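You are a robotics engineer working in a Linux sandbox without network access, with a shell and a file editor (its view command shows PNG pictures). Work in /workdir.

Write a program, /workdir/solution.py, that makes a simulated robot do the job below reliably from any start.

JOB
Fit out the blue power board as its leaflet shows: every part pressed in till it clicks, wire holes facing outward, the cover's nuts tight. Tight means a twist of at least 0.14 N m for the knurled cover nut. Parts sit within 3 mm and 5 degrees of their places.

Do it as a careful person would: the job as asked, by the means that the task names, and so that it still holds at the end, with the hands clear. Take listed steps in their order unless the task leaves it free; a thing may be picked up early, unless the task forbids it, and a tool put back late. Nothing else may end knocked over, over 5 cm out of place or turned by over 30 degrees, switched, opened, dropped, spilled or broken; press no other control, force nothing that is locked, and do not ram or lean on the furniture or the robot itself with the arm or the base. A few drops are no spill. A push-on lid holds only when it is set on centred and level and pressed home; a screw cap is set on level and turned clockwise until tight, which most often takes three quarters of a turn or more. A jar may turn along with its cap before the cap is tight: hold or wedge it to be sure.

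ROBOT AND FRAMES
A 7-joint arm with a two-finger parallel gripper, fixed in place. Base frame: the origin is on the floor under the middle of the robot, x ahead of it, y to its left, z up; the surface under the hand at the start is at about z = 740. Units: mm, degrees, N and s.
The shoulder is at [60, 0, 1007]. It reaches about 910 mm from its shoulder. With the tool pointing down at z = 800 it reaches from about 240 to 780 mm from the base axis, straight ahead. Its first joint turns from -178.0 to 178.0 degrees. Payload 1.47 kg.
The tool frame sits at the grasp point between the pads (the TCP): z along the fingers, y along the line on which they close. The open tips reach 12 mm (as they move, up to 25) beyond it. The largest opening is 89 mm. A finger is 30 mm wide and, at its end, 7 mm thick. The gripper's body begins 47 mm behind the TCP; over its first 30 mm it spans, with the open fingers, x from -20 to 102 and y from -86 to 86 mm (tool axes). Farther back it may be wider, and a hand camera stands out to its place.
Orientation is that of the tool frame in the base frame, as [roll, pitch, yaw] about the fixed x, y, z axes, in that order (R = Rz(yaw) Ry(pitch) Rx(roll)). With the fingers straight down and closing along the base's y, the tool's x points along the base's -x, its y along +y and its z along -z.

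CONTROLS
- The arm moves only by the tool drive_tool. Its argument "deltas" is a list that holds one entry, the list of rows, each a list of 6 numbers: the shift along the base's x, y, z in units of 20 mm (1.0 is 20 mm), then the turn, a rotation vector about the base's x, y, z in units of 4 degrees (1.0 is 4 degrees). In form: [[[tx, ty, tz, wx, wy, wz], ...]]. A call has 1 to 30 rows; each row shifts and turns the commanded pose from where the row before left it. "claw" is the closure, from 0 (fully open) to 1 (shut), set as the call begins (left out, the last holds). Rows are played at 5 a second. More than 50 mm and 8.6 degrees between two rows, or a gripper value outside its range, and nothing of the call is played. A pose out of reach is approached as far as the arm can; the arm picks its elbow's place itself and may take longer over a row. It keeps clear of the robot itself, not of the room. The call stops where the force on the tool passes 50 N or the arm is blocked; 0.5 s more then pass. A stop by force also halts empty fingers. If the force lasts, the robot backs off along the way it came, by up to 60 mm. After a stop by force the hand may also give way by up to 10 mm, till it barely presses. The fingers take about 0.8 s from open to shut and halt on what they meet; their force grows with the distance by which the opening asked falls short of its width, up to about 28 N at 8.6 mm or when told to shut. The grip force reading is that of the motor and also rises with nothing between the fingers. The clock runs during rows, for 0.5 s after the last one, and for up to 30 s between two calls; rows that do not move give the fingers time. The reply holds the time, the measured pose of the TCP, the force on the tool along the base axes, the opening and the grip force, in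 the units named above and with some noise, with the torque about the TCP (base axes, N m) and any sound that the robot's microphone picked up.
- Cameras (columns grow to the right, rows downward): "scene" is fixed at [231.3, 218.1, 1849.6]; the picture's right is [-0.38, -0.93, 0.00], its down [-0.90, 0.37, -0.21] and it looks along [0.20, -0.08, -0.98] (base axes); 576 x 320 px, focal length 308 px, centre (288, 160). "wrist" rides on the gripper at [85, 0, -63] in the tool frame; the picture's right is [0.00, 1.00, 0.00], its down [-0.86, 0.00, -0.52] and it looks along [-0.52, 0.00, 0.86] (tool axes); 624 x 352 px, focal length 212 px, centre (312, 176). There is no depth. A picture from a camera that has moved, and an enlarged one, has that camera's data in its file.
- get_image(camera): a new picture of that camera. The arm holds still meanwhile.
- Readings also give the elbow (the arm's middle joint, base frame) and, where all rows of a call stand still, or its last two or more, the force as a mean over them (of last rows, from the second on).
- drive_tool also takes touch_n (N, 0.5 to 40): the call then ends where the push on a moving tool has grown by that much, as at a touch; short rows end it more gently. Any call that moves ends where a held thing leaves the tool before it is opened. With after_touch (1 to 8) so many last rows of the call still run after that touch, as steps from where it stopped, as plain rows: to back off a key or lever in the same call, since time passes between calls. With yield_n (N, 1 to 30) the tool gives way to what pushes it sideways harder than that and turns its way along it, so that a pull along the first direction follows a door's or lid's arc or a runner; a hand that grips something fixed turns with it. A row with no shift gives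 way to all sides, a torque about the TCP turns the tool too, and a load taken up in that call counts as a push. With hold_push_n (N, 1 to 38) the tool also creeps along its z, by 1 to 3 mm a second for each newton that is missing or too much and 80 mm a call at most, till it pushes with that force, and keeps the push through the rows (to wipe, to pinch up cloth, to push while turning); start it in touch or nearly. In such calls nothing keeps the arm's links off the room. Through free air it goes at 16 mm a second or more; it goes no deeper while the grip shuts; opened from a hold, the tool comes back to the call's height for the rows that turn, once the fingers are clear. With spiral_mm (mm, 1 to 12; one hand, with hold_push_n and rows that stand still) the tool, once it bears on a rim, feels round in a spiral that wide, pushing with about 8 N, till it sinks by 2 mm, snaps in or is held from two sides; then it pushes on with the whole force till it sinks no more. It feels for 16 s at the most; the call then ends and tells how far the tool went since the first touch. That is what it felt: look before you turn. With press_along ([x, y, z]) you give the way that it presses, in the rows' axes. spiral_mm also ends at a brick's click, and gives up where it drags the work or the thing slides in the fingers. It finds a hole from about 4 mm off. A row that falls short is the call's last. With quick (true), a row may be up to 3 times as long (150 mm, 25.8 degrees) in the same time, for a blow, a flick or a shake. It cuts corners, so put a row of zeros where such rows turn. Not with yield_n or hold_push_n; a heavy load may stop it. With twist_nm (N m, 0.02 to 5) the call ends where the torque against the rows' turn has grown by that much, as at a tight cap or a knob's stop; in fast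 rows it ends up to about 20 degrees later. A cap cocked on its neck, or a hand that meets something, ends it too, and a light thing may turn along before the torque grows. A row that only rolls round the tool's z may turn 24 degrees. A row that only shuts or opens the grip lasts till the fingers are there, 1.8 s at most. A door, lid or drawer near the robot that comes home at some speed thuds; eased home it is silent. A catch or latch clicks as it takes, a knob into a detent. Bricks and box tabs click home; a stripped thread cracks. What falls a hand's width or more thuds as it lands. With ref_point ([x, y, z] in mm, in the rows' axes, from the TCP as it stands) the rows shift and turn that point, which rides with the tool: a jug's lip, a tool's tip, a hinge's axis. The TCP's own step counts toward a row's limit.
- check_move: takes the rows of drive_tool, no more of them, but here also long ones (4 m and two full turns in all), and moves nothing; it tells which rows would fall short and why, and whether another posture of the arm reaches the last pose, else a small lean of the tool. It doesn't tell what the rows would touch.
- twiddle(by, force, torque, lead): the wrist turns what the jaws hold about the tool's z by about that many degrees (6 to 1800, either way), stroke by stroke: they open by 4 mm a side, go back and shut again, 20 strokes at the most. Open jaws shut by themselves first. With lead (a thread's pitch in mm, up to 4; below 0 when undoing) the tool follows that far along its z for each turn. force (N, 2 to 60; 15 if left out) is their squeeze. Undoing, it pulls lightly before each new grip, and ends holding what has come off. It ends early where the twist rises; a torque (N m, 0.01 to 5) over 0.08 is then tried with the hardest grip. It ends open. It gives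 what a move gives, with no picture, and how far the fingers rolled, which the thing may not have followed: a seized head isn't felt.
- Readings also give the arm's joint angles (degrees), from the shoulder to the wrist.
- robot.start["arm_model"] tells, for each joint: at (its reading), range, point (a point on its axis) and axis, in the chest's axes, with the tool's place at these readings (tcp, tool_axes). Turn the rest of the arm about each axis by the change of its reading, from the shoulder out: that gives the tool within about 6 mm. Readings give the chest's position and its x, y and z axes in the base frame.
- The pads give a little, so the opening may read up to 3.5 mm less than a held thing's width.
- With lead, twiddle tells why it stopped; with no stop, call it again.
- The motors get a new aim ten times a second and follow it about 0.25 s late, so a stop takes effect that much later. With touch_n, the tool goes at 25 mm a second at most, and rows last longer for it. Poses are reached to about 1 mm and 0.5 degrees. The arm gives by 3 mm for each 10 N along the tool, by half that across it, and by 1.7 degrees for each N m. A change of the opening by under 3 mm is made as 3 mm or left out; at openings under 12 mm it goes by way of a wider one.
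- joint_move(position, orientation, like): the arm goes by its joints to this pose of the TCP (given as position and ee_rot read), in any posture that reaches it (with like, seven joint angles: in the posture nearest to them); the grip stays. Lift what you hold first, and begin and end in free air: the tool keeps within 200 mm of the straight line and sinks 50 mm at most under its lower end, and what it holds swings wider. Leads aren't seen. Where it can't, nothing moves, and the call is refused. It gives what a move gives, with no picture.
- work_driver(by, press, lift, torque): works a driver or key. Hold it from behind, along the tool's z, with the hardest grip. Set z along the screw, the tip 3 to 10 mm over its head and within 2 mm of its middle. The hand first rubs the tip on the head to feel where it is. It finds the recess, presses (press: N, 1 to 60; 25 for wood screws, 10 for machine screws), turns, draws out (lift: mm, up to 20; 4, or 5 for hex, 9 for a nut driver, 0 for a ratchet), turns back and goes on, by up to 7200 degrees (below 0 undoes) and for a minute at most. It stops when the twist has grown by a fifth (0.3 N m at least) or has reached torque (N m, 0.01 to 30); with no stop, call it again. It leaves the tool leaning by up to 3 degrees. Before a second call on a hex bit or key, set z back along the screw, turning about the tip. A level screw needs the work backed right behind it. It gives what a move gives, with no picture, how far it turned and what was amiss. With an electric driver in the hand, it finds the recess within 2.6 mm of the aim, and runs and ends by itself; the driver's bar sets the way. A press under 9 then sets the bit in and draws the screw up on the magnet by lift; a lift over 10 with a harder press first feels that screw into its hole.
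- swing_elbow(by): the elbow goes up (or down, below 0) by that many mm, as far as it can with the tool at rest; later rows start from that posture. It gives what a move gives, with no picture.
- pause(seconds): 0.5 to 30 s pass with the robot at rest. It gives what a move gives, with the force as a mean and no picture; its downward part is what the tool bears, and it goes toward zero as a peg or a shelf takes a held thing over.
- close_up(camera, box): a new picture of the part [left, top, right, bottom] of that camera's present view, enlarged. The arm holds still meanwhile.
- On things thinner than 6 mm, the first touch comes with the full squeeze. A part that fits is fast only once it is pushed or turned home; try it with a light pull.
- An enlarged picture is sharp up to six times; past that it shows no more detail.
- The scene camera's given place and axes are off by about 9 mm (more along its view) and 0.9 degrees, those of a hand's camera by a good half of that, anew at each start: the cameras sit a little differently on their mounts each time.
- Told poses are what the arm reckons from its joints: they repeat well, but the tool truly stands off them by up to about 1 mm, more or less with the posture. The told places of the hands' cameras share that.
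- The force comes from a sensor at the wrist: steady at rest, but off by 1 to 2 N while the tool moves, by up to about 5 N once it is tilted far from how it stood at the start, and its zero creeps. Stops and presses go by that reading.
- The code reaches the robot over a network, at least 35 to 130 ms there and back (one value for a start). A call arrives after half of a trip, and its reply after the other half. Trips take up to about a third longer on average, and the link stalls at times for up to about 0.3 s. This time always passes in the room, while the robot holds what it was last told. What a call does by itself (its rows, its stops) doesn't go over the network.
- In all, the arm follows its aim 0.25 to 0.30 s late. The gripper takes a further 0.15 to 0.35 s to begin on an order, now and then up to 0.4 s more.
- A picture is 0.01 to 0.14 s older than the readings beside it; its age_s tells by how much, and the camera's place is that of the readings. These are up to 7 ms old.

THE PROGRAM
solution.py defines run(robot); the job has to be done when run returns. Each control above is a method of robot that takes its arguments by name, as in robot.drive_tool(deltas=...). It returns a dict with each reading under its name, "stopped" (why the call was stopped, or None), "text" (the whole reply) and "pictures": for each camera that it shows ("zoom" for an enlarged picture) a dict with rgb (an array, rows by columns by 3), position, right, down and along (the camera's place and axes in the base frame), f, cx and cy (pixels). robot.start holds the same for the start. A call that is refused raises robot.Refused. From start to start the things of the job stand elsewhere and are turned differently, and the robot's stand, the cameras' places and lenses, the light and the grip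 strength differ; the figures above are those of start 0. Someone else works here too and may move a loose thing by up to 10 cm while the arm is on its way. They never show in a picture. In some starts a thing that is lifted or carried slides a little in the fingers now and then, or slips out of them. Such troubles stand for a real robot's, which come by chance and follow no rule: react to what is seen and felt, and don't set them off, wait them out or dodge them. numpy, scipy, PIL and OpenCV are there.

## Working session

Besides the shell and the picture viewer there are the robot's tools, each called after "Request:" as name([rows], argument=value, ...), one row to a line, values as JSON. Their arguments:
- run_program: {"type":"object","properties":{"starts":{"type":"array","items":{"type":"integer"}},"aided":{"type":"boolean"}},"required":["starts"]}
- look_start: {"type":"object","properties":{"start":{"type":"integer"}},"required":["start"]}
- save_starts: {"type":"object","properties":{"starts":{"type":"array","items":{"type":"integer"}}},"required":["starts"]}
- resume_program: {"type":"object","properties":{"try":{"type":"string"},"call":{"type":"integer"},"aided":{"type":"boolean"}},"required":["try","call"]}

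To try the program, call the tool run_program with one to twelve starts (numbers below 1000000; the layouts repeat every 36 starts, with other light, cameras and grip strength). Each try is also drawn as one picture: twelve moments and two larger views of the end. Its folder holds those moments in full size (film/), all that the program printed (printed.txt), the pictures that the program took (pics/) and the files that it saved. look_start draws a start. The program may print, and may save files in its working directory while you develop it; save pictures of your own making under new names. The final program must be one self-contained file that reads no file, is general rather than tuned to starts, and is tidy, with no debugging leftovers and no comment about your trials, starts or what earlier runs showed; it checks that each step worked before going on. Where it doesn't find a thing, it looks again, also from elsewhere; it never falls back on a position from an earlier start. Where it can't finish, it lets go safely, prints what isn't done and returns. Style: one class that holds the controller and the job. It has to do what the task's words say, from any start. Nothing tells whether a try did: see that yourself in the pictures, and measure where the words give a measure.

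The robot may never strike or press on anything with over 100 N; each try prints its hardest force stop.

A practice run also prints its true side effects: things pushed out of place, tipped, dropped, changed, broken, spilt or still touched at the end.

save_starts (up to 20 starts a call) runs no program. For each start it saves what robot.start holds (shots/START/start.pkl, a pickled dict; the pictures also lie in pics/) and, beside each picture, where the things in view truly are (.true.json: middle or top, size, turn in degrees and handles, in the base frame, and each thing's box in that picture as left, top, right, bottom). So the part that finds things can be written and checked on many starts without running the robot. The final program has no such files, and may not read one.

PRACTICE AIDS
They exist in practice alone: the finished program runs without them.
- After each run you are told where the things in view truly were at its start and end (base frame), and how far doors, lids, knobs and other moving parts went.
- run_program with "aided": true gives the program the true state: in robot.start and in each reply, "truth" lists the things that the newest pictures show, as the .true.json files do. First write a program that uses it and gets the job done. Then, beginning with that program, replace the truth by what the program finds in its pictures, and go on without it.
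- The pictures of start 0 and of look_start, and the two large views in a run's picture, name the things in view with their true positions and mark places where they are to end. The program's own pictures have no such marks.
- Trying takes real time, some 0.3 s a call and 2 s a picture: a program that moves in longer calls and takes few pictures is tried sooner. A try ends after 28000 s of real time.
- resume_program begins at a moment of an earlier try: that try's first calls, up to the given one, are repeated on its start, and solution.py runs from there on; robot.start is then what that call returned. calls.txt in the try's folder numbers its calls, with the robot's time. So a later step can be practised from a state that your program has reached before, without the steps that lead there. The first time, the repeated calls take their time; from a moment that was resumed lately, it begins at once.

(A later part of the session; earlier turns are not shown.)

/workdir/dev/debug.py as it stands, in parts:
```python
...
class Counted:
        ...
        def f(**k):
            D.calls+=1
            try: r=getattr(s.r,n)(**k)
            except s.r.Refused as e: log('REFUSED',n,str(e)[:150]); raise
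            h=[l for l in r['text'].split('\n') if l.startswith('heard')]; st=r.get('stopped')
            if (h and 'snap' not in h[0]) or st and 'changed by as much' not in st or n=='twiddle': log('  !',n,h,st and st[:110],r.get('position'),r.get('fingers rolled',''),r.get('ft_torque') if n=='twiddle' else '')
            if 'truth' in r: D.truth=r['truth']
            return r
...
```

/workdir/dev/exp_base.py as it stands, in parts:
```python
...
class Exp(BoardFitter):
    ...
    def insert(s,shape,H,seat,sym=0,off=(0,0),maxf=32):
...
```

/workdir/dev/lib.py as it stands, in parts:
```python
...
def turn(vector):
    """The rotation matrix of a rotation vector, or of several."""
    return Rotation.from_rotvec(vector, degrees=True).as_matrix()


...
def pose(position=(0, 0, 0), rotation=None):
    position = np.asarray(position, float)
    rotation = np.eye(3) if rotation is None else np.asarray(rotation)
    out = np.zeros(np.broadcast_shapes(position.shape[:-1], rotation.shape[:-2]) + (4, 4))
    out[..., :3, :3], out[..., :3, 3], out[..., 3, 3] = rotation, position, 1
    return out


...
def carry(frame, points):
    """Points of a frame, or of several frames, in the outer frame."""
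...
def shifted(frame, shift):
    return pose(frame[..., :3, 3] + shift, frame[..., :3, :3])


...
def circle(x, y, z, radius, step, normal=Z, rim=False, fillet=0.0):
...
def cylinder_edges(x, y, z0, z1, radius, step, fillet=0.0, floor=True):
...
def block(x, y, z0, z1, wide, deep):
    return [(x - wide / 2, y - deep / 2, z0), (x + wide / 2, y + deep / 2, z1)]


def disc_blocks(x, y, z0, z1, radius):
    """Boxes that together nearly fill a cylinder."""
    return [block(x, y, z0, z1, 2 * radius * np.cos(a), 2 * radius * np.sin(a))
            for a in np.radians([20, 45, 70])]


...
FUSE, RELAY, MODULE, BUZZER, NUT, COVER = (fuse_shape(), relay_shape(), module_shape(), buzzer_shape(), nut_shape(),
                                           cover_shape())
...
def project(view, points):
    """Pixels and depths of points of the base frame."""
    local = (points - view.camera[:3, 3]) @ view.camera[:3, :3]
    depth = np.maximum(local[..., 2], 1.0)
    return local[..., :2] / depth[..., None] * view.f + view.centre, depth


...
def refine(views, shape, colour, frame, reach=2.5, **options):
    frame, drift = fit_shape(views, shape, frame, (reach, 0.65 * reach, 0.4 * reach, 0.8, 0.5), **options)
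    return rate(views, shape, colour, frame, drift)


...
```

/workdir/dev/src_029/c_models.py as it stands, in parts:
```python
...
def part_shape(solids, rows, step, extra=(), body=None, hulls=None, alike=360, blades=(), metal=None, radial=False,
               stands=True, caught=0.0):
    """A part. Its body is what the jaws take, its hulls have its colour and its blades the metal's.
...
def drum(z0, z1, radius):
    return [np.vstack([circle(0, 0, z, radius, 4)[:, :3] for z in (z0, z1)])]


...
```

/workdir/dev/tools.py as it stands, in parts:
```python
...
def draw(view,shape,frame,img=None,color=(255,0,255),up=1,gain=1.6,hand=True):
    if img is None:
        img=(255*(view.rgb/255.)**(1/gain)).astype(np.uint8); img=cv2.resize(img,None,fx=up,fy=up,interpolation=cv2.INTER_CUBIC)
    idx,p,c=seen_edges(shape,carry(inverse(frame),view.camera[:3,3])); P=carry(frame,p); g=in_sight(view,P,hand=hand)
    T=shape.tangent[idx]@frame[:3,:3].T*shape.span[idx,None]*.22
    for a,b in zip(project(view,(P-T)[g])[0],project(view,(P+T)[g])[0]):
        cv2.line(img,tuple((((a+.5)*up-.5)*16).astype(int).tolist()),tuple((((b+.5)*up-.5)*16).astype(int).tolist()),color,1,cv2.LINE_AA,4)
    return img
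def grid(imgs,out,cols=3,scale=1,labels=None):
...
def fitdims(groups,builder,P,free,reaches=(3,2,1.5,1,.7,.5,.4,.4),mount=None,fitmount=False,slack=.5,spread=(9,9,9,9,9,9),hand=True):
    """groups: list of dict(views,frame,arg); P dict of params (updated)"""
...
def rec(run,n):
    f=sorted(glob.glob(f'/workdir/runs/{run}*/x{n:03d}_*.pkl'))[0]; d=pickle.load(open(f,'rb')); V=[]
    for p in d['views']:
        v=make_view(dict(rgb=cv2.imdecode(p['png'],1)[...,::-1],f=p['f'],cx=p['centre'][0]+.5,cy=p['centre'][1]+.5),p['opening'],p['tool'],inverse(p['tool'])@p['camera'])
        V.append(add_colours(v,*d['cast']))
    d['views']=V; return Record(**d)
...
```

```bash
cd /workdir/runs/029_start170; grep -n "== right nut" printed.txt | head -20 | tr '\n' ' '; echo; awk '/== right nut 1/{f=1} f{print}' printed.txt | head -75 | cut -c1-260
```

```text
294:[1133 1879s 2254] == right nut 1 306:[1173 1939s 2308] == right nut 2 316:[1200 1978s 2344] == right nut 3 341:[1334 2723s 3409] == right nut 4 362:[1403 2935s 3792] == right nut 5 382:[1472 3274s 4366] == right nut 6 396:[1540 3890s 5112] == right nut 7 410:[1605 4510s 5943] == right nut 8 424:[1674 5126s 6593] == right nut 9 442:[1744 5507s 7134] == right nut 10 457:[1818 6119s 7921] == right nut 11 
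[1133 1879s 2254] == right nut 1
[1144 1895s 2267]   near small tray [0.3 -0.4 0] [0 0 0]
[1144 1895s 2268] x109 insp right nut [752.7 -153.9 750.1] up [-0.03 1 -0] low -0.38 sc 108.46 0.58 0.83 lead 0 shade [0.24 -0.85 0.16]
[1144 1895s 2268]   level 0.93
[1144 1895s 2269] grasp right nut [L 10.7 risk 1.7 tilt 15 w 22 32 jaws [-1 -0 -0]]
[1149 1905s 2276] x110 last [-0.2 0.7 0] [0 0 0] 0.66
[1155 1913s 2282]   touch False [0.9 -0.2 -0.3] [-0.1 -0.2 0] zero [0.2 0.4 -0.4] 
[1157 1916s 2284]   shut 20.3 [0.2 0.1 0.2]
[1160 1918s 2287] x111 held [-0.2 -0.1 0.9] [0 0.1 -0.2] 0.76
[1165 1927s 2299] x112 held [-0.1 -0 0.1] [0 -0 -0] 0.79
[1171 1936s 2306]   touch True [0.6 -1 1.4] [0 -0.1 0.6] zero [0.5 0.6 -0.9] 
[1171 1936s 2306]   let go [374.6 -283 750.4] tilt 15.3
[1173 1939s 2308] == right nut 2
[1184 1954s 2322] x113 insp right nut [373.4 -289 749.4] up [-0 1 -0] low -1.04 sc 122.91 0.67 0.83 lead 0 shade [0.23 -0.82 -0.05]
[1184 1954s 2322]   level 1.64
[1184 1954s 2324] grasp right nut [L 12.6 risk 1.6 tilt 0 w 21.9 31.9 jaws [-1 -0 -0]]
[1189 1964s 2331] x114 last [-0.9 -0.5 0] [0 0 0] 0.77
[1193 1970s 2335]   touch False [-0.2 -0.3 -0.7] [-0.4 -0.1 -0.1] zero [0.5 0.8 -0.3] 
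[1195 1973s 2337]   shut 20.3 [-0.3 -0.1 -0.2]
[1198 1975s 2341] x115 held [-0.5 -0.1 0.7] [0 0 -0.1] 0.82
[1200 1978s 2344]   ! joint_move [] the held thing left the tool; the commanded pose is now the measured one [372.3 -291 846.5]  
right nut: it slipped out of the fingers
[1200 1978s 2344] == right nut 3
[1243 2017s 2427] x116 survey missing [] new [[right nut [346 -252 754]] [buzzer [583 202 754]]]
[1250 2054s 2445] x117 insp right nut [346.1 -252.8 744.3] up [0.01 0 1] low -1.97 sc 109.45 0.77 0.71 lead 0 shade [0.26 -0.87 0.06]
[1250 2054s 2471] grasp right nut [F 2 risk 2 tilt 1 w 22 32 jaws [-1 -0.1 -0]]
[1254 2090s 2490] x118 last [0.1 -0 0] [0 0 0] 0.76
[1260 2098s 2496]   touch False [-0.3 -0.2 0.6] [0.2 -0.3 0] zero [0.3 0.8 -0.7] 
[1262 2100s 2498]   shut 21.1 [0.2 -0.5 0.5]
[1265 2102s 2502] x119 held [-0.6 0 1] [0.1 0.1 -0] 0.8
[1268 2106s 2509] x120 board [-0.4 -0.7 0.6] [0 0 0.3] 0.66
[1270 2109s 2516] x121 held [-0.1 0 0] [-0 0 0] 0.77
[1270 2109s 2516] x122 sharp [0.2 -0 0.4] [0 0 0.1] 0.72
[1275 2116s 2526]   touch False [0.2 0.2 -0.2] [0.2 0.2 -0.1] zero [0.1 0.5 -0.6] 
[1277 2118s 2528]   push -2.5:-0 no snap -2.5 [0.3 -0 -0.2]
[1277 2118s 2528]   let go [598.4 -22.8 775.1] tilt 0.22
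[1284 2124s 2668]   ! twiddle [] None [597.6 -23.5 808.6] 1210 [-0.09 0 -0.02]
[1290 2207s 2774]   ! twiddle [] None [597.6 -23.1 806.3] 880 [-0.09 0.04 -0.03]
[1296 2272s 2886]   ! twiddle [] None [597.4 -23.7 806.1] 880 [-0.08 0.05 -0.01]
[1302 2338s 2974]   ! twiddle [] None [598.1 -23.1 805.6] 880 [-0.09 0.01 -0.02]
[1308 2403s 3080]   ! twiddle [] None [597.5 -22.8 805.9] 880 [-0.09 0.04 -0.01]
[1314 2467s 3159]   ! twiddle [] None [597.4 -22.6 807] 880 [-0.09 0.03 -0.01]
[1320 2531s 3236]   ! twiddle [] None [597.5 -23.2 806.3] 880 [-0.09 -0.01 -0.01]
[1326 2596s 3309]   ! twiddle [] None [598.3 -22.8 806.3] 880 [-0.06 -0.03 -0.01]
[1332 2662s 3407]   ! twiddle [] None [597.8 -22.1 806.4] 880 [-0.03 0.01 -0.02]
[1334 2723s 3409] x123 seated [-0 -0 -2.4] [0.2 0.2 0]
right nut: it isn't tight on the cover
[1334 2723s 3409] == right nut 4
[1344 2735s 3422]   near board [-0.5 0.4 0] [0 0 0.3]
[1344 2735s 3423] x124 insp right nut [598.3 -22.1 780.9] up [-0 -0.01 1] low 34.67 sc 102.34 0.6 0.76 lead 0 shade [0.26 -0.88 0.25]
[1353 2748s 3513]   ! twiddle [] the grip shut on nothing [599.5 -22.3 812.7] 910 [0.03 -0.13 -0.01]
[1358 2815s 3530]   ! drive_tool [] stopped in row 1: the force on the tool passed its limit at 50 N (the readings are from after the stop); the c [599.7 -21.2 813.7]  
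[1359 2816s 3533]   ! twiddle [] the grip shut on nothing [598.8 -21.3 813.8] 0 [-0.08 -0.07 -0.02]
[1364 2821s 3549]   ! drive_tool [] stopped in row 1: the force on the tool passed its limit at 58 N (the readings are from after the stop); the c [599.9 -21.1 813.5]  
[1365 2822s 3555]   ! twiddle [] the jaws are shut, and hold nothing [600 -20.9 813.6] 0 [-0.05 -0.06 -0.02]
[1370 2828s 3577]   ! drive_tool [] stopped in row 1: the force on the tool passed its limit at 54 N (the readings are from after the stop); the c [600.2 -21.4 813.5]  
[1371 2829s 3584]   ! twiddle [] the jaws are shut, and hold nothing [600.3 -21.4 813.6] 0 [-0.02 -0.06 0]
[1376 2834s 3602]   ! drive_tool [] stopped in row 1: the force on the tool passed its limit at 52 N (the readings are from after the stop); the c [600.2 -21.8 813.6]  
[1377 2836s 3637]   ! twiddle [] the grip shut on nothing [600.9 -20.4 814.6] 190 [-0.05 -0.09 -0.01]
[1382 2860s 3651]   ! drive_tool [] stopped in row 1: the force on the tool passed its limit at 54 N (the readings are from after the stop); the c [600.3 -21.1 813.7]  
[1383 2861s 3657]   ! twiddle [] the jaws are shut, and hold nothing [601 -21 813.6] 0 [-0.05 0 0]
[1389 2868s 3721]   ! twiddle [] the grip shut on nothing [591.5 -22.7 813.7] 190 [-0.01 -0.04 -0.02]
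[1394 2907s 3738]   ! drive_tool [] stopped in row 1: the force on the tool passed its limit at 55 N (the readings are from after the stop); the c [600.5 -22.5 813.7]  
[1395 2908s 3743]   ! twiddle [] the jaws are shut, and hold nothing [600.6 -22.3 813.5] 0 [0.01 -0.05 0]
[1400 2913s 3760]   ! drive_tool [] stopped in row 1: the force on the tool passed its limit at 50 N (the readings are from after the stop); the c [600.5 -22 813.5]  
[1401 2914s 3789]   ! twiddle [] the grip shut on nothing [601.9 -22.5 814.1] 190 [0 -0.04 0]
[1403 2935s 3791] x125 seated [0 0 -2.5] [-0.4 0.2 0]
right nut: it isn't tight on the cover
[1403 2935s 3792] == right nut 5
[1411 2945s 3801]   near board [0.1 0.2 0] [0 0 -0]
[1411 2945s 3802] x126 insp right nut [598.3 -21.2 779.6] up [-0.02 -0.01 1] low 33.34 sc 108.45 0.67 0.77 lead 0 shade [0.26 -0.9 0.24]
[1421 2958s 3934]   ! twiddle [] the grip shut on nothing [600.2 -20.6 813.7] 730 [-0.05 0.08 -0.02]
[1426 3015s 3950]   ! drive_tool [] stopped in row 1: the force on the tool passed its limit at 51 N (the readings are from after the stop); the c [600.8 -20.2 813.7]  
[1427 3017s 3956]   ! twiddle [] the jaws are shut, and hold nothing [600.9 -20.2 813.7] 0 [0.02 0.01 -0.01]
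[1432 3022s 3972]   ! drive_tool [] stopped in row 1: the force on the tool passed its limit at 51 N (the readings are from after the stop); the c [600.8 -20.5 813.6]  
```

View /workdir/runs/029_start170/film.png

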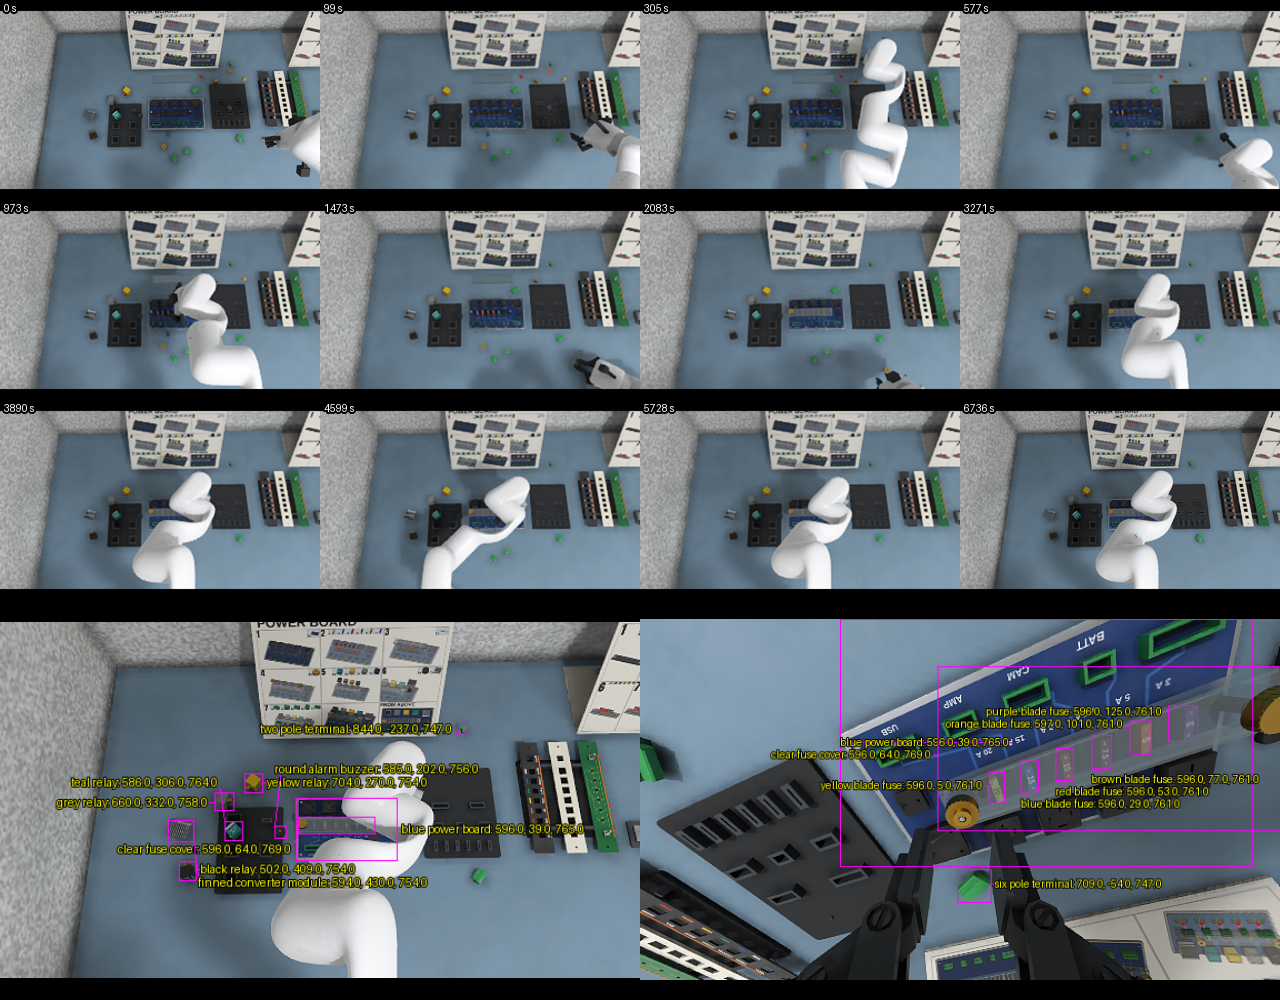

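```bash
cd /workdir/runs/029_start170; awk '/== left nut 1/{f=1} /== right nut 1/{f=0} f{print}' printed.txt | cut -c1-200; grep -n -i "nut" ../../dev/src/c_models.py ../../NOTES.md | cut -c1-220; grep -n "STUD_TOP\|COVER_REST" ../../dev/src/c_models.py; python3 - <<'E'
import cv2,numpy as np,glob
ims=[cv2.imread(glob.glob(f'x{n:03d}_*.jpg')[0]) for n in (117,124)]
row=np.hstack([cv2.imread(glob.glob(f'x{n:03d}_*.jpg')[0])[:,:624] for n in (108,121,123)])
cv2.imwrite('/tmp/a.jpg',np.vstack(ims+[row]))
E
ls x10[0-9]*jpg
```

```text
[1059 1566s 1788] == left nut 1
[1071 1580s 1798] x102 insp left nut [448.2 98.4 746.6] up [-0.01 -0.01 1] low 0.35 sc 101.11 0.76 0.69 lead 0 shade [0.22 -0.83 0.19]
[1071 1580s 1798]   level 0
[1071 1580s 1832] grasp left nut [F 1.6 risk 1.6 tilt 1 w 22 32 jaws [0.7 -0.7 0]]
[1076 1617s 1848] x103 last [-0 -0.7 0] [0 0 0] 0.78
[1082 1624s 1854]   touch False [0.2 0.1 1.3] [0.1 0 0.2] zero [0.4 0.5 -0.3] 
[1084 1627s 1855]   shut 22.1 [0.1 0.1 0.2]
[1087 1629s 1859] x104 held [-0.1 0 -0.1] [0.3 0.1 0] 0.87
[1090 1632s 1864] x105 board [-0.8 -0.4 0.8] [0 0 -0] 0.69
[1092 1635s 1869] x106 held [-0 0 0] [0.1 0 0] 0.86
[1092 1635s 1869] x107 sharp [0 -0 0.5] [0 0 0] 0.59
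[1099 1645s 1883]   touch True [-0 1 13.4] [-0.2 -0.2 0.2] zero [0.7 0.6 -0.6] 
[1108 1656s 1911]   push 10.7:0 9.4:1 7.1:0 4.3:-0 4.3:3 4.2:4 4.2:7 4.2:9 no snap 4.2 [-0.4 -1.2 0.5]
[1108 1656s 1911]   let go [597.1 150.9 782.1] tilt 0.51
[1113 1660s 1998]   ! twiddle [] None [598.3 150.7 806.1] 1090 [-0.06 0.08 0]
[1119 1728s 2094]   ! twiddle [] None [597.9 151 803] 880 [-0.05 0.05 -0.02]
[1125 1793s 2230]   ! twiddle [] the twist at the wrist rose to the torque asked for [597.8 151.1 801.7] 343 [-0.03 0.05 -0.02]
[1131 1864s 2252]   ! twiddle [] the twist at the wrist rose to the torque asked for [597.1 151.7 809.3] 43 [-0.05 0.02 -0.02]
[1133 1879s 2254] x108 seated [-0.2 0 1.2] [-0.1 -0.9 -0.1]
../../dev/src/c_models.py:120:def nut_shape():
../../dev/src/c_models.py:141:FUSE, RELAY, MODULE, BUZZER, NUT, COVER = (fuse_shape(), relay_shape(), module_shape(), buzzer_shape(), nut_shape(),
../../dev/src/c_models.py:156:            [part(f"{side} nut", NUT, "brass", (x, 0, COVER_REST + 15)) for side, x in zip(("left", "right"), STUDS)],
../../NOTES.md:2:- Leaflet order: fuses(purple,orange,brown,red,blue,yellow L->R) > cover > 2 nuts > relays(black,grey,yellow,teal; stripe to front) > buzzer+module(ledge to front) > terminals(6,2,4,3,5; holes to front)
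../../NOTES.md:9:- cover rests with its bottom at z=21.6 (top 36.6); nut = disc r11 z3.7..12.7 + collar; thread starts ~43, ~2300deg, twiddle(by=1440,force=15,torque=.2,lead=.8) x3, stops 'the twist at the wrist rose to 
12:STUDS, STUD_TOP, SHOULDER, COVER_REST = (-113, 61), 50.0, 33.6, 21.6
33:    rows += [cylinder_edges(x, 0, SHOULDER, STUD_TOP, 2.5, 3, 0.8, False) for x in STUDS]
35:    posts = [box for x in STUDS for box in disc_blocks(x, 0, 7.6, SHOULDER, 4.7) + disc_blocks(x, 0, 7, STUD_TOP, 2.5)]
155:            [part("cover", COVER, None, (np.mean(STUDS), 0, COVER_REST))],
156:            [part(f"{side} nut", NUT, "brass", (x, 0, COVER_REST + 15)) for side, x in zip(("left", "right"), STUDS)],
x100_held.jpg
x101_sharp.jpg
x102_insp.jpg
x103_last.jpg
x104_held.jpg
x105_board.jpg
x106_held.jpg
x107_sharp.jpg
x108_seated.jpg
x109_insp.jpg
```

View /tmp/a.jpg

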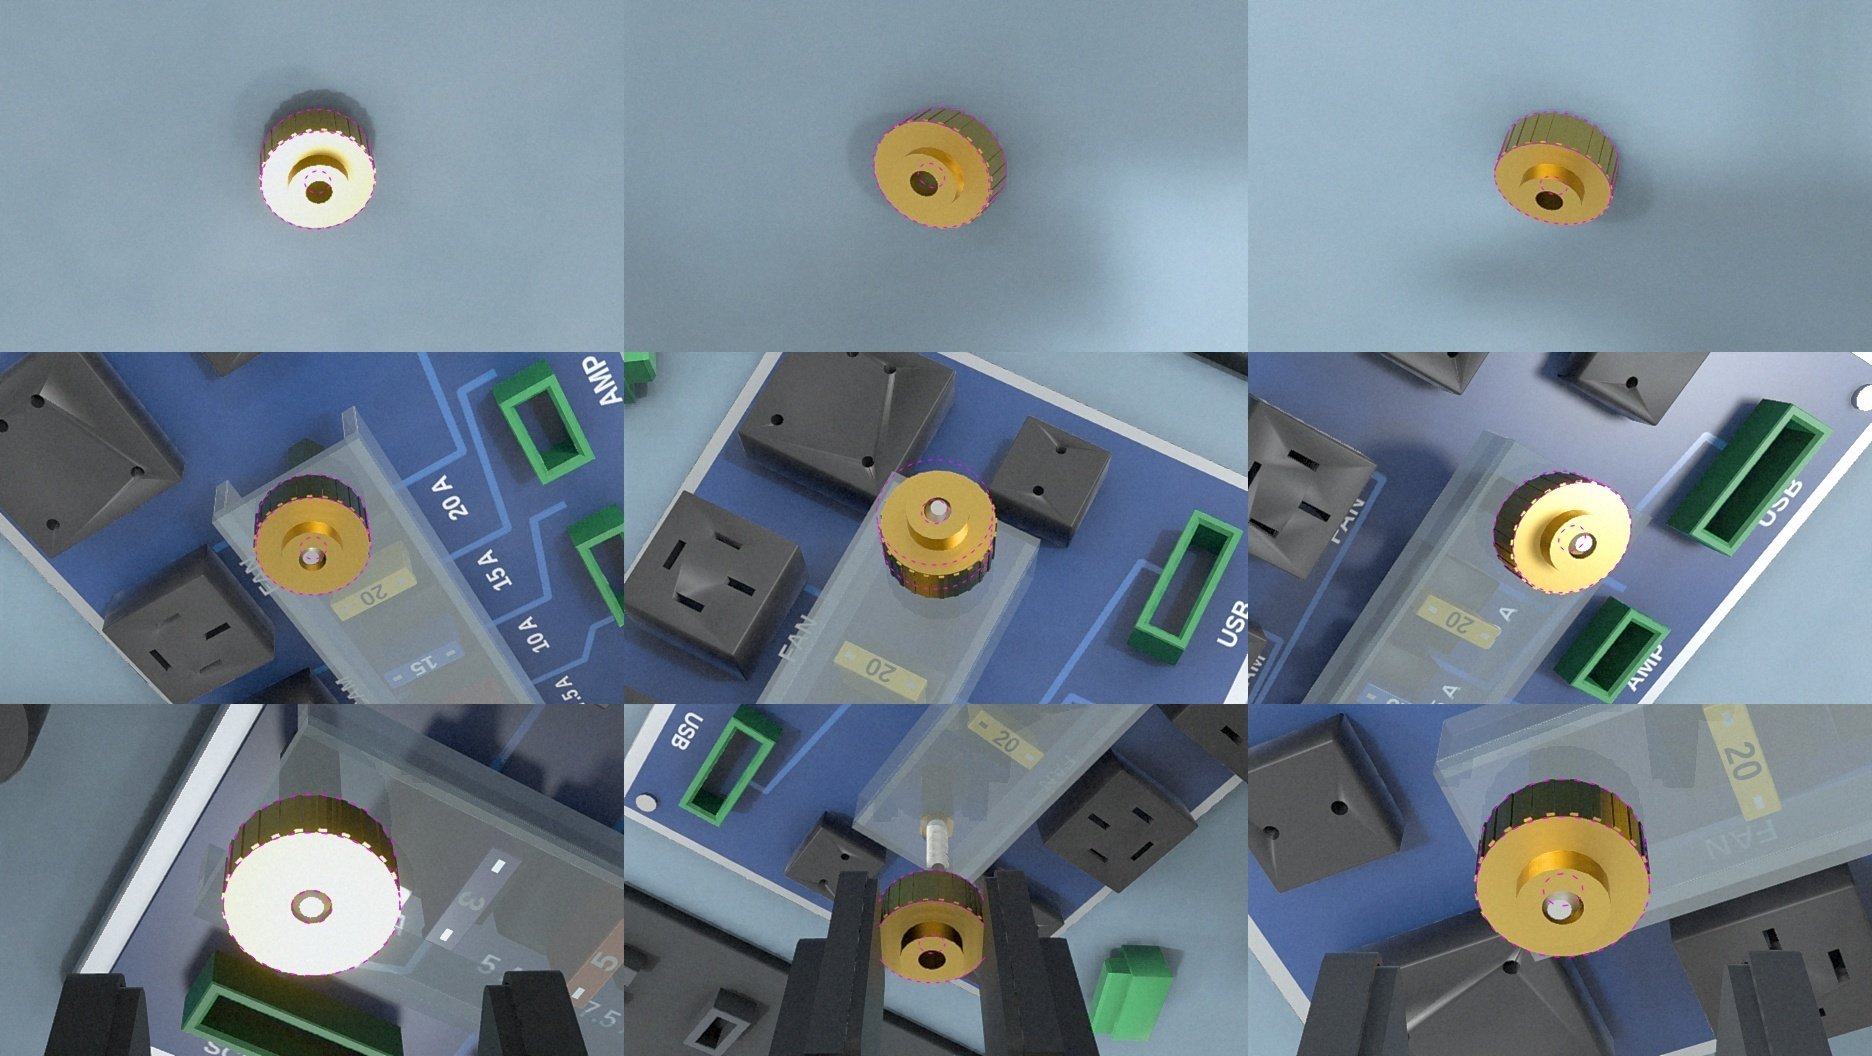

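```bash
cd /workdir/dev; sed -n 108,175p src/c_models.py; cat src/b_shape.py | sed -n 1,126p
```

```text
    pins = [cylinder_edges(x, y, -5.9, 0, 1, 1.5) for x, y in ((-12, 12), (-12, -12), (12, 5), (12, -5))]
    return part_shape([(block(0, 0, 0, 10.2, 40, 40), dict(fillet=0.85))] + fins, pins, 2.5,
                      [block(0, 0, -5.9, -5.5, 26, 26)], block(0, 0, 0, 22.15, 40, 40), caught=3.0)


def buzzer_shape():
    rows = [cylinder_edges(0, 0, 0, 15, 11.9, 2, 0.9), circle(0, 0, 15, 2, 1.5)]
    rows += [cylinder_edges(x, 0, -6, 0, 0.8, 1.5) for x in (-6, 6)]
    return part_shape([], rows, 2, disc_blocks(0, 0, 0, 15, 11.9) + [block(0, 0, -6, -5.6, 13.6, 1.6)],
                      block(0, 0, 0, 15, 23.8, 23.8), drum(0, 15, 11.8), 180, radial=True, caught=3.0)


def nut_shape():
    rows = [cylinder_edges(0, 0, 3.4, 12.4, 11.06, 2), circle(0, 0, 12.4, 2.5, 1.5), circle(0, 0, 0, 2.5, 1.5, -Z),
            cylinder_edges(0, 0, 0, 3.4, 5.5, 2)]
    return part_shape([], rows, 2, disc_blocks(0, 0, 3.4, 12.4, 11.06) + disc_blocks(0, 0, 0, 3.4, 5.5),
                      block(0, 0, 3.4, 12.4, 22, 22), drum(3.4, 12.4, 11.06), 10, radial=True)


def cover_shape():
    rim = outline([(-97, -17, 15), (97, -17, 15), (97, 17, 15), (-97, 17, 15)], Z, 3, PIN)
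    holes = [circle(x, 0, 15, 3, 1) for x in (-87, 87)]
    shape = part_shape([], [rim] + holes, 3, [block(0, 0, 0, 15, 194, 34)], block(0, 0, 0, 15, 194, 34), alike=180)
    shape.kind[:] = MARK
    return shape


BOARD = board_shape()
SMALL_TRAY = tray_shape((170, 216), [(-60 + 24 * k, -82, 13.6, 1.7, 15.8) for k in range(6)]
                        + [(x, y, POCKET_TOP, 2.7 + 5.08 * poles, 7.8) for poles, (x, y) in POCKETS.items()],
                        [(-30, 72), (30, 72)])
RELAY_TRAY = tray_shape((152, 200), [(x, y, 18, 22.6, 24.5) for x in (-38, 38) for y in (-70, -5)]
                        + [(-38, 62.5, 13.5, 28, 28), (38, 62.5, 13.5, 15.8, 3.6)])
FUSE, RELAY, MODULE, BUZZER, NUT, COVER = (fuse_shape(), relay_shape(), module_shape(), buzzer_shape(), nut_shape(),
                                           cover_shape())
TERMINALS = {poles: terminal_shape(poles) for poles in TERMINAL_SOCKETS}


def job_parts():
    """The leaflet's steps, each a list of parts with their seats on the board."""
    def part(name, shape, colour, seat):
        return Record(name=name, shape=shape, colour=colour, seat=pose(seat), frame=None, fitted=False,
                      refuted=[], failed=[], aims=[], rounds=0, shoves=0, doubts=0)

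    fuses = zip(("purple", "orange", "brown", "red", "blue", "yellow"), FUSE_SEATS)
    relays = zip(("black", "grey", "yellow", "teal"), RELAY_SEATS)
    return [[part(f"{colour} fuse", FUSE, colour, seat) for colour, seat in fuses],
            [part("cover", COVER, None, (np.mean(STUDS), 0, COVER_REST))],
            [part(f"{side} nut", NUT, "brass", (x, 0, COVER_REST + 15)) for side, x in zip(("left", "right"), STUDS)],
            [part(f"{colour} relay", RELAY, colour, seat) for colour, seat in relays],
            [part("buzzer", BUZZER, "black", BUZZER_SEAT), part("module", MODULE, "grey", MODULE_SEAT)],
            [part(f"{poles} pole terminal", TERMINALS[poles], "green", socket - 2 * Y)
             for poles, socket in TERMINAL_SOCKETS.items()]]


# ---------------------------------------------------------------- the hand, in the tool's frame

WIDEST = 88.8  # the jaws' largest opening


def tip_of(opening):
    """How far the fingertips reach beyond the TCP; they move on an arc."""
    return np.sqrt(55 ** 2 - (opening / 2 - 9) ** 2) - 29.9


@lru_cache(maxsize=256)
def hand_boxes(opening):
    half, tip = opening / 2, tip_of(opening)
# ---------------------------------------------------------------- shapes
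# A shape is a list of sample points on its edges and of the boxes that fill it. A row of edge
# samples holds: point, tangent, the two faces' normals, fillet radius, kind, length stood for.

CREASE, LIMB, MARK, PIN = range(4)


def edge(a, b, n1, n2, step, kind=CREASE, fillet=0.0):
    a, b = np.asarray(a, float), np.asarray(b, float)
    count = max(1, int(round(length(b - a) / step + 0.013)))
    points = a + (b - a) * ((np.arange(count) + 0.5) / count)[:, None]
    rest = np.r_[unit(b - a), n1, n2, fillet, kind, length(b - a) / count]
    return np.c_[points, np.tile(rest, (count, 1))]


def box_edges(low, high, step, fillet=0.0, floor=True, corner=0.0):
    """The edges of a box; without the floor's if it grows out of something."""
    ends = np.array([low, high], float) + np.array([[fillet], [-fillet]])
    rows = []
    for along in range(3):
        i, j = (along + 1) % 3, (along + 2) % 3
        for si in (0, 1):
            for sj in (0, 1):
                if along == 2 and corner or not floor and (i == 2 and not si or j == 2 and not sj):
                    continue
                a, b = ends[0].copy(), ends[1].copy()
                a[i] = b[i] = ends[si, i]
                a[j] = b[j] = ends[sj, j]
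                a[along] += corner
                b[along] -= corner
                rows.append(edge(a, b, np.eye(3)[i] * (2 * si - 1), np.eye(3)[j] * (2 * sj - 1),
                                 step, CREASE, fillet))
    return np.vstack(rows)


def outline(corners, normal, step, kind=MARK, closed=True):
    """A line drawn on a face, or the rim of a thin blade, which shows from both sides."""
    corners, normal = np.asarray(corners, float), np.asarray(normal, float)
    pairs = list(zip(corners, np.roll(corners, -1, 0)))[:None if closed else -1]
    other = -normal if kind == PIN else normal
    return np.vstack([edge(a, b, normal, other, step, kind) for a, b in pairs])


def rectangle(x, y, z, wide, deep, step):
    signs = np.array([(-1, -1), (1, -1), (1, 1), (-1, 1)]) / 2
    return outline([(x + a * wide, y + b * deep, z) for a, b in signs], Z, step)


def circle(x, y, z, radius, step, normal=Z, rim=False, fillet=0.0):
    count = max(8, int(round(2 * np.pi * round(radius) / step)))
    a = np.arange(count) * 2 * np.pi / count
    out = np.c_[np.cos(a), np.sin(a), np.zeros(count)]
    face = np.tile(normal, (count, 1))
    points = np.array([x, y, z]) + out * (radius - fillet) - face * fillet
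    rest = np.tile([fillet, CREASE if rim else MARK, 2 * np.pi * radius / count], (count, 1))
    return np.c_[points, np.cross(Z, out), face, out if rim else face, rest]


def cylinder_edges(x, y, z0, z1, radius, step, fillet=0.0, floor=True):
    rows = [circle(x, y, z1, radius, step, Z, True, fillet)]
    if floor:
        rows.append(circle(x, y, z0, radius, step, -Z, True, fillet))
    for a in np.arange(0, 360, 15):
        at = np.array([x, y, 0]) + turn(Z * a)[:, 0] * radius
        rows.append(edge(at + Z * (z0 + fillet), at + Z * (z1 - fillet), turn(Z * (a - 7.5))[:, 0],
                         turn(Z * (a + 7.5))[:, 0], step, LIMB))
    return np.vstack(rows)


def block(x, y, z0, z1, wide, deep):
    return [(x - wide / 2, y - deep / 2, z0), (x + wide / 2, y + deep / 2, z1)]


def disc_blocks(x, y, z0, z1, radius):
    """Boxes that together nearly fill a cylinder."""
    return [block(x, y, z0, z1, 2 * radius * np.cos(a), 2 * radius * np.sin(a))
            for a in np.radians([20, 45, 70])]


def box_points(box, step):
    """Points on the faces of a box."""
    low, high = np.asarray(box, float)
    lines = [np.linspace(a, b, max(2, int(np.ceil((b - a) / step)) + 1)) for a, b in zip(low, high)]
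    points = np.stack(np.meshgrid(*lines), -1).reshape(-1, 3)
    return points[((points == low) | (points == high)).any(1)]


def make_shape(rows, boxes, plate=None, **extra):
    rows = np.vstack(rows)
    return Record(points=rows[:, :3], tangent=rows[:, 3:6], n1=rows[:, 6:9], n2=rows[:, 9:12],
                  fillet=rows[:, 12], kind=rows[:, 13].astype(int), span=rows[:, 14],
                  boxes=np.array(boxes, float).reshape(-1, 2, 3), plate=plate, skin=None, aspects=None, **extra)


def hidden(points, eye, boxes, shrink=0.25):
    """Which points lie behind or in one of the boxes, seen from the eye."""
    if not len(boxes) or not len(points):
        return np.zeros(len(points), bool)
    ray = (eye - points).astype(np.float32)
    ray[np.abs(ray) < 1e-6] = 1e-6
    near = np.zeros((len(points), len(boxes)), np.float32)
    far = np.ones_like(near)
    for k in range(3):
        a = (boxes[:, 0, k] + shrink - points[:, k, None]).astype(np.float32) / ray[:, k, None]
        b = (boxes[:, 1, k] - shrink - points[:, k, None]).astype(np.float32) / ray[:, k, None]
        near, far = np.maximum(near, np.minimum(a, b)), np.minimum(far, np.maximum(a, b))
    return (near < far).any(1)


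def seen_edges(shape, eye):
    """The edge samples that show from the eye (shape's frame): index, point, is it a contour."""
    ray = unit(eye - shape.points)
    f1, f2 = np.sum(shape.n1 * ray, 1), np.sum(shape.n2 * ray, 1)
    contour = f1 * f2 <= 0
    shown = np.maximum(f1, f2) > np.where(shape.kind == MARK, 0.2, 0)
    shown &= (contour | (shape.kind != LIMB)) & (np.abs(np.sum(shape.tangent * ray, 1)) < 0.96)
    index = np.flatnonzero(shown)
    middle = unit(shape.n1[index] + shape.n2[index])
    side = unit(np.cross(ray[index], shape.tangent[index]))
    side *= np.sign(np.sum(side * middle, 1))[:, None]
    fillet = shape.fillet[index, None]
    points = shape.points[index] + np.where(contour[index, None], side, middle) * fillet
    clear = ~hidden(shape.points[index] + (shape.n1[index] + shape.n2[index]) * fillet, eye, shape.boxes)
    return index[clear], points[clear], contour[index[clear]]
```

```bash
cd /workdir/dev; export OMP_NUM_THREADS=1 OPENBLAS_NUM_THREADS=1; cat > /tmp/n1.py <<'E'
import sys; sys.path.insert(0,'/workdir/dev')
from tools import *
import re
rows=[]
for d in sorted(glob.glob('/workdir/runs/02[4-9]_*')):
    if not os.path.exists(d+'/printed.txt'): continue
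    for l in open(d+'/printed.txt'):
        m=re.search(r'x(\d+) insp (\w+ nut) (\[.*?\]) up (\[.*?\]) low (\S+)',l)
        if m: rows.append((os.path.basename(d),int(m.group(1)),m.group(2),m.group(4),m.group(5)))
pickle.dump(rows,open('/tmp/nuts.pkl','wb'))
for run,n,name,up,low in rows:
    if run=='029_start170' and n>127: continue
    r=rec(run,n); mid=NUT.body.mean(0); f=r.got
    a=refine(r.views,NUT,'brass',f,1.2); b=refine(r.views,NUT,'brass',f@pose(mid)@pose(rotation=turn(X*180))@pose(-mid),2.0)
    print(run,n,up,low,'| %.0f %.2f %.2f | %.0f %.2f %.2f'%(a.score,a.share,a.fill,b.score,b.share,b.fill))
E
python3 /tmp/n1.py
```

```text
024_start12 84 [0 0.01 1] 0.65 | 135 0.82 0.76 | 101 0.52 0.76
024_start12 90 [-0 0 1] 0.86 | 165 0.83 0.87 | 130 0.54 0.87
024_start14 78 [0 0.01 1] 0.86 | 136 0.79 0.77 | 104 0.52 0.77
024_start14 84 [0.01 -0 1] 6.76 | 167 0.74 0.90 | 131 0.48 0.90
024_start27 68 [-0.01 -0 1] 1.12 | 172 0.81 0.92 | 136 0.53 0.92
024_start27 74 [-0 -0 1] 1.24 | 175 0.82 0.90 | 139 0.53 0.90
024_start3 69 [-0.01 0.01 1] 1.28 | 180 0.81 0.91 | 141 0.53 0.91
024_start3 75 [-0.01 0 1] 0.69 | 163 0.80 0.89 | 131 0.53 0.89
026_start41 80 [0 -0.01 1] 7.16 | 118 0.74 0.72 | 86 0.47 0.72
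026_start41 89 [-0 -0 1] 37.66 | 115 0.77 0.72 | 87 0.51 0.72
026_start41 96 [0 -0 1] 37.59 | 125 0.76 0.76 | 97 0.50 0.76
026_start41 99 [0 0.01 1] 38.03 | 159 0.80 0.85 | 120 0.50 0.85
026_start41 137 [0.01 0.01 1] 1.1 | 106 0.76 0.68 | 76 0.48 0.68
026_start47 72 [0.01 0.01 1] 0.16 | 166 0.79 0.91 | 130 0.51 0.91
026_start47 79 [0.01 0.01 1] 0.34 | 183 0.80 0.92 | 144 0.52 0.92
026_start56 67 [-0.01 -0 1] 0.75 | 168 0.80 0.91 | 133 0.52 0.91
026_start56 74 [0 -0 1] 7.06 | 175 0.77 0.95 | 137 0.50 0.95
026_start56 78 [-0 -0.01 1] 0.75 | 106 0.76 0.69 | 83 0.52 0.69
026_start60 84 [-0 -0 1] 1.11 | 181 0.78 0.93 | 141 0.50 0.93
026_start60 85 [0 0 1] 0.49 | 181 0.76 0.93 | 141 0.51 0.93
026_start60 86 [0 -0 1] 0.61 | 183 0.78 0.93 | 137 0.48 0.93
026_start60 87 [0 -0 1] 0.79 | 181 0.76 0.93 | 140 0.50 0.93
026_start60 88 [0 0 1] 0.46 | 181 0.76 0.93 | 140 0.50 0.93
026_start60 89 [-0 0 1] 0.85 | 181 0.76 0.93 | 138 0.49 0.93
026_start60 90 [-0 0 1] 0.73 | 183 0.78 0.93 | 140 0.49 0.93
026_start60 91 [0.01 0 1] 0.8 | 183 0.78 0.93 | 141 0.51 0.93
026_start60 92 [-0 -0 1] 0.5 | 181 0.75 0.93 | 139 0.49 0.93
026_start60 93 [0.01 -0 1] 0.7 | 179 0.74 0.93 | 139 0.49 0.93
026_start60 94 [-0 0 1] 0.69 | 182 0.76 0.93 | 141 0.50 0.93
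026_start60 95 [-0 0 1] 0.43 | 183 0.78 0.93 | 141 0.50 0.93
026_start60 96 [-0 0 1] 0.44 | 181 0.76 0.93 | 137 0.48 0.93
026_start60 97 [0 0 1] 0.76 | 180 0.75 0.93 | 138 0.49 0.93
026_start60 98 [-0 0 1] 0.46 | 180 0.75 0.93 | 139 0.49 0.93
026_start60 99 [-0 -0 1] 0.8 | 184 0.79 0.93 | 141 0.51 0.93
026_start60 100 [-0 0.01 1] 0.71 | 181 0.76 0.93 | 139 0.49 0.93
026_start60 101 [-0.01 -0 1] 0.66 | 181 0.76 0.93 | 140 0.50 0.93
026_start60 102 [0 0 1] 0.52 | 182 0.77 0.93 | 139 0.49 0.93
026_start60 103 [-0 0 1] 0.64 | 181 0.77 0.93 | 138 0.49 0.93
026_start60 104 [0 0.01 1] 0.98 | 180 0.76 0.93 | 139 0.50 0.93
026_start60 105 [-0 -0 1] 0.67 | 183 0.78 0.93 | 141 0.50 0.93
026_start60 106 [-0 -0 1] 0.55 | 182 0.76 0.93 | 140 0.50 0.93
026_start60 107 [0 -0 1] 0.09 | 181 0.76 0.93 | 140 0.50 0.93
026_start60 108 [-0 0 1] 0.46 | 181 0.76 0.93 | 140 0.50 0.93
026_start60 109 [0.01 0.01 1] 0.49 | 180 0.75 0.93 | 138 0.49 0.93
026_start60 110 [0 0 1] 0.79 | 181 0.77 0.93 | 139 0.50 0.93
026_start60 111 [-0 0 1] 0.23 | 180 0.75 0.93 | 139 0.48 0.93
026_start60 112 [-0 -0.01 1] 1.04 | 178 0.73 0.93 | 139 0.49 0.93
026_start60 113 [0 -0 1] 0.46 | 183 0.78 0.93 | 142 0.51 0.93
026_start60 114 [0 -0.01 1] 1.14 | 117 0.78 0.70 | 87 0.51 0.70
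026_start60 121 [0 -0 1] 38.2 | 156 0.80 0.85 | 124 0.53 0.85
026_start60 125 [-0.03 0.01 1] 39.85 | 145 0.78 0.82 | 111 0.50 0.82
027_start73 75 [0.01 0.01 1] 1.18 | 168 0.75 0.91 | 130 0.49 0.91
027_start73 83 [0 -0.02 1] 38.21 | 167 0.82 0.87 | 131 0.54 0.87
027_start73 85 [-0.01 -0.01 1] 6.69 | 198 0.78 0.97 | 155 0.52 0.97
027_start79 64 [0.01 0.01 1] 1.71 | 162 0.78 0.91 | 129 0.51 0.91
027_start79 71 [-0 -0 1] 0.55 | 181 0.79 0.91 | 138 0.50 0.91
027_start88 60 [-0 0 1] 1 | 172 0.80 0.92 | 135 0.52 0.92
027_start88 67 [-0.01 -0.01 1] 1 | 182 0.79 0.93 | 139 0.50 0.93
027_start96 75 [-0.01 -0 1] 0.45 | 98 0.80 0.68 | 74 0.52 0.68
027_start96 82 [-0 -0.01 1] 0.27 | 181 0.77 0.93 | 140 0.49 0.93
027_start96 83 [0.01 0 1] -0.22 | 180 0.76 0.93 | 141 0.51 0.93
027_start96 84 [-0.01 -0 1] 0.64 | 197 0.80 0.93 | 151 0.51 0.93
027_start96 85 [-0 0.01 1] -0.55 | 178 0.77 0.93 | 136 0.49 0.93
027_start96 86 [0 0.01 1] 0.23 | 200 0.82 0.94 | 153 0.51 0.94
027_start96 87 [0 0.01 1] 0.35 | 183 0.77 0.93 | 141 0.50 0.93
027_start96 88 [-0 0 1] -0.76 | 182 0.78 0.93 | 139 0.49 0.93
027_start96 89 [0.01 0.01 1] 0.86 | 166 0.64 0.90 | 144 0.50 0.92
027_start96 90 [0 -0.01 1] 0.6 | 178 0.75 0.93 | 138 0.48 0.93
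027_start96 91 [-0.01 0 1] -0.44 | 181 0.77 0.93 | 139 0.49 0.93
027_start96 92 [-0 -0.01 1] 1.2 | 163 0.63 0.90 | 142 0.50 0.91
027_start96 93 [-0 -0.01 1] 0.45 | 178 0.75 0.93 | 138 0.48 0.93
027_start96 94 [-0 0 1] -0.11 | 181 0.77 0.93 | 138 0.49 0.93
027_start96 95 [0.01 0 1] 0.05 | 199 0.80 0.94 | 154 0.52 0.94
027_start96 96 [-0.01 -0 1] -0.07 | 176 0.75 0.93 | 136 0.49 0.93
027_start96 97 [-0 -0.01 1] 0.51 | 195 0.78 0.93 | 151 0.51 0.93
027_start96 98 [0.01 0 1] -0.46 | 180 0.78 0.93 | 138 0.50 0.93
027_start96 99 [-0 -0.01 1] 1.16 | 185 0.79 0.92 | 146 0.51 0.92
027_start96 100 [0.01 0 1] 0.46 | 179 0.75 0.93 | 138 0.48 0.93
027_start96 101 [-0.01 0 1] -0.28 | 181 0.76 0.93 | 138 0.48 0.93
027_start96 102 [-0.01 -0.01 1] 0.17 | 197 0.79 0.94 | 151 0.50 0.94
027_start96 103 [0.01 -0.01 1] 0.48 | 179 0.76 0.92 | 135 0.47 0.92
027_start96 104 [0 -0.01 1] 0.23 | 179 0.75 0.93 | 138 0.49 0.93
027_start96 105 [-0.01 -0.01 1] -0.2 | 183 0.79 0.93 | 140 0.50 0.93
027_start96 106 [-0 -0.01 1] 0.8 | 195 0.79 0.93 | 151 0.51 0.93
027_start96 107 [0 -0.01 1] -0.33 | 180 0.78 0.93 | 138 0.50 0.93
027_start96 108 [0.01 0.01 1] 0.45 | 196 0.79 0.93 | 152 0.51 0.93
027_start96 109 [0.01 -0 1] -0.36 | 178 0.77 0.93 | 138 0.50 0.93
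027_start96 110 [0 0.01 1] 0.16 | 199 0.81 0.94 | 155 0.52 0.94
027_start96 111 [-0.01 0 1] 0.56 | 182 0.77 0.93 | 139 0.49 0.93
029_start157 76 [0 0.01 1] 1.13 | 164 0.77 0.91 | 129 0.50 0.91
029_start157 83 [0 -0.01 1] 1.12 | 158 0.75 0.91 | 126 0.50 0.90
029_start167 63 [0.01 -0 1] 0.68 | 173 0.79 0.91 | 135 0.51 0.91
029_start167 70 [-0.01 -0 1] 1.15 | 119 0.80 0.73 | 91 0.52 0.73
029_start168 76 [-0 -0 1] 0.83 | 180 0.77 0.93 | 140 0.49 0.93
029_start168 77 [-0 -0 1] 1.56 | 188 0.80 0.92 | 145 0.50 0.92
029_start168 81 [0 -0.01 1] 0.63 | 182 0.78 0.92 | 140 0.50 0.92
029_start168 88 [-0 -0.01 1] 1.33 | 100 0.78 0.67 | 75 0.50 0.67
029_start169 74 [-0.01 -0 1] 1.05 | 173 0.81 0.90 | 136 0.52 0.90
029_start169 84 [-0 0.01 1] 2.4 | 155 0.79 0.89 | 123 0.51 0.89
029_start170 102 [-0.01 -0.01 1] 0.35 | 100 0.75 0.68 | 71 0.48 0.68
029_start170 109 [-0.03 1 -0] -0.38 | 109 0.58 0.83 | 105 0.58 0.83
029_start170 113 [-0 1 -0] -1.04 | 120 0.65 0.83 | 104 0.53 0.83
029_start170 117 [0.01 0 1] -1.97 | 106 0.76 0.71 | 107 0.63 0.71
029_start170 124 [-0 -0.01 1] 34.67 | 109 0.59 0.76 | 98 0.50 0.76
029_start170 126 [-0.02 -0.01 1] 33.34 | 113 0.61 0.77 | 117 0.61 0.77
029_start174 68 [-0.01 -0 1] 0.67 | 104 0.79 0.68 | 76 0.51 0.68
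029_start174 75 [0 0.01 1] 6.75 | 186 0.76 0.97 | 147 0.49 0.97
```

```bash
cd /workdir/dev; export OMP_NUM_THREADS=1 OPENBLAS_NUM_THREADS=1; sed -n 60,84p src/c_models.py | grep -n "def part_shape" -A16; cat > /tmp/n2.py <<'E'
import sys; sys.path.insert(0,'/workdir/dev')
from tools import *
mid=NUT.body.mean(0); FL=pose(mid)@pose(rotation=turn(X*180))@pose(-mid)
def B(P):
    rows = [cylinder_edges(0, 0, P['z1'], 12.4, P['R'], 2), circle(0, 0, 12.4, P['h'], 1.5), circle(0, 0, P['z0'], P['h0'], 1.5, -Z),
            cylinder_edges(0, 0, P['z0'], P['z1'], P['r'], 2)]
    return part_shape([], rows, 2, disc_blocks(0, 0, P['z1'], 12.4, P['R']) + disc_blocks(0, 0, P['z0'], P['z1'], P['r']),
                      block(0, 0, 3.4, 12.4, 22, 22), drum(3.4, 12.4, 11.06), 10, radial=True)
G=[]
for n,fl in ((117,1),(124,1),(109,0),(113,0),(102,0)):
    r=rec('029_start170',n); f=r.got@FL if fl else r.got
    G.append(dict(views=r.views,frame=refine(r.views,NUT,'brass',f,2.0).frame))
P=dict(z0=0.,z1=3.4,R=11.06,h=2.5,h0=2.5,r=5.49)
fitdims(G,B,P,list(P),reaches=(1.5,1.2,1,.7,.5,.4,.4))
sh=B(P); ims=[]
for g in G[:4]:
    for v,dr in zip(g['views'],g['drift']):
        px=project(v,carry(g['frame'],mid))[0]; im=draw(v,sh,shifted(g['frame'],dr),up=2,gain=1.1); x,y=(px*2).astype(int); ims.append(im[max(0,y-160):y+160,max(0,x-160):x+160])
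grid(ims,'/tmp/a.jpg',6)
E
python3 /tmp/n2.py
```

```text
med res 0.059 {'z0': -0.62, 'z1': 3.35, 'R': 11.05, 'h': 2.5, 'h0': 2.5, 'r': 5.97}
```

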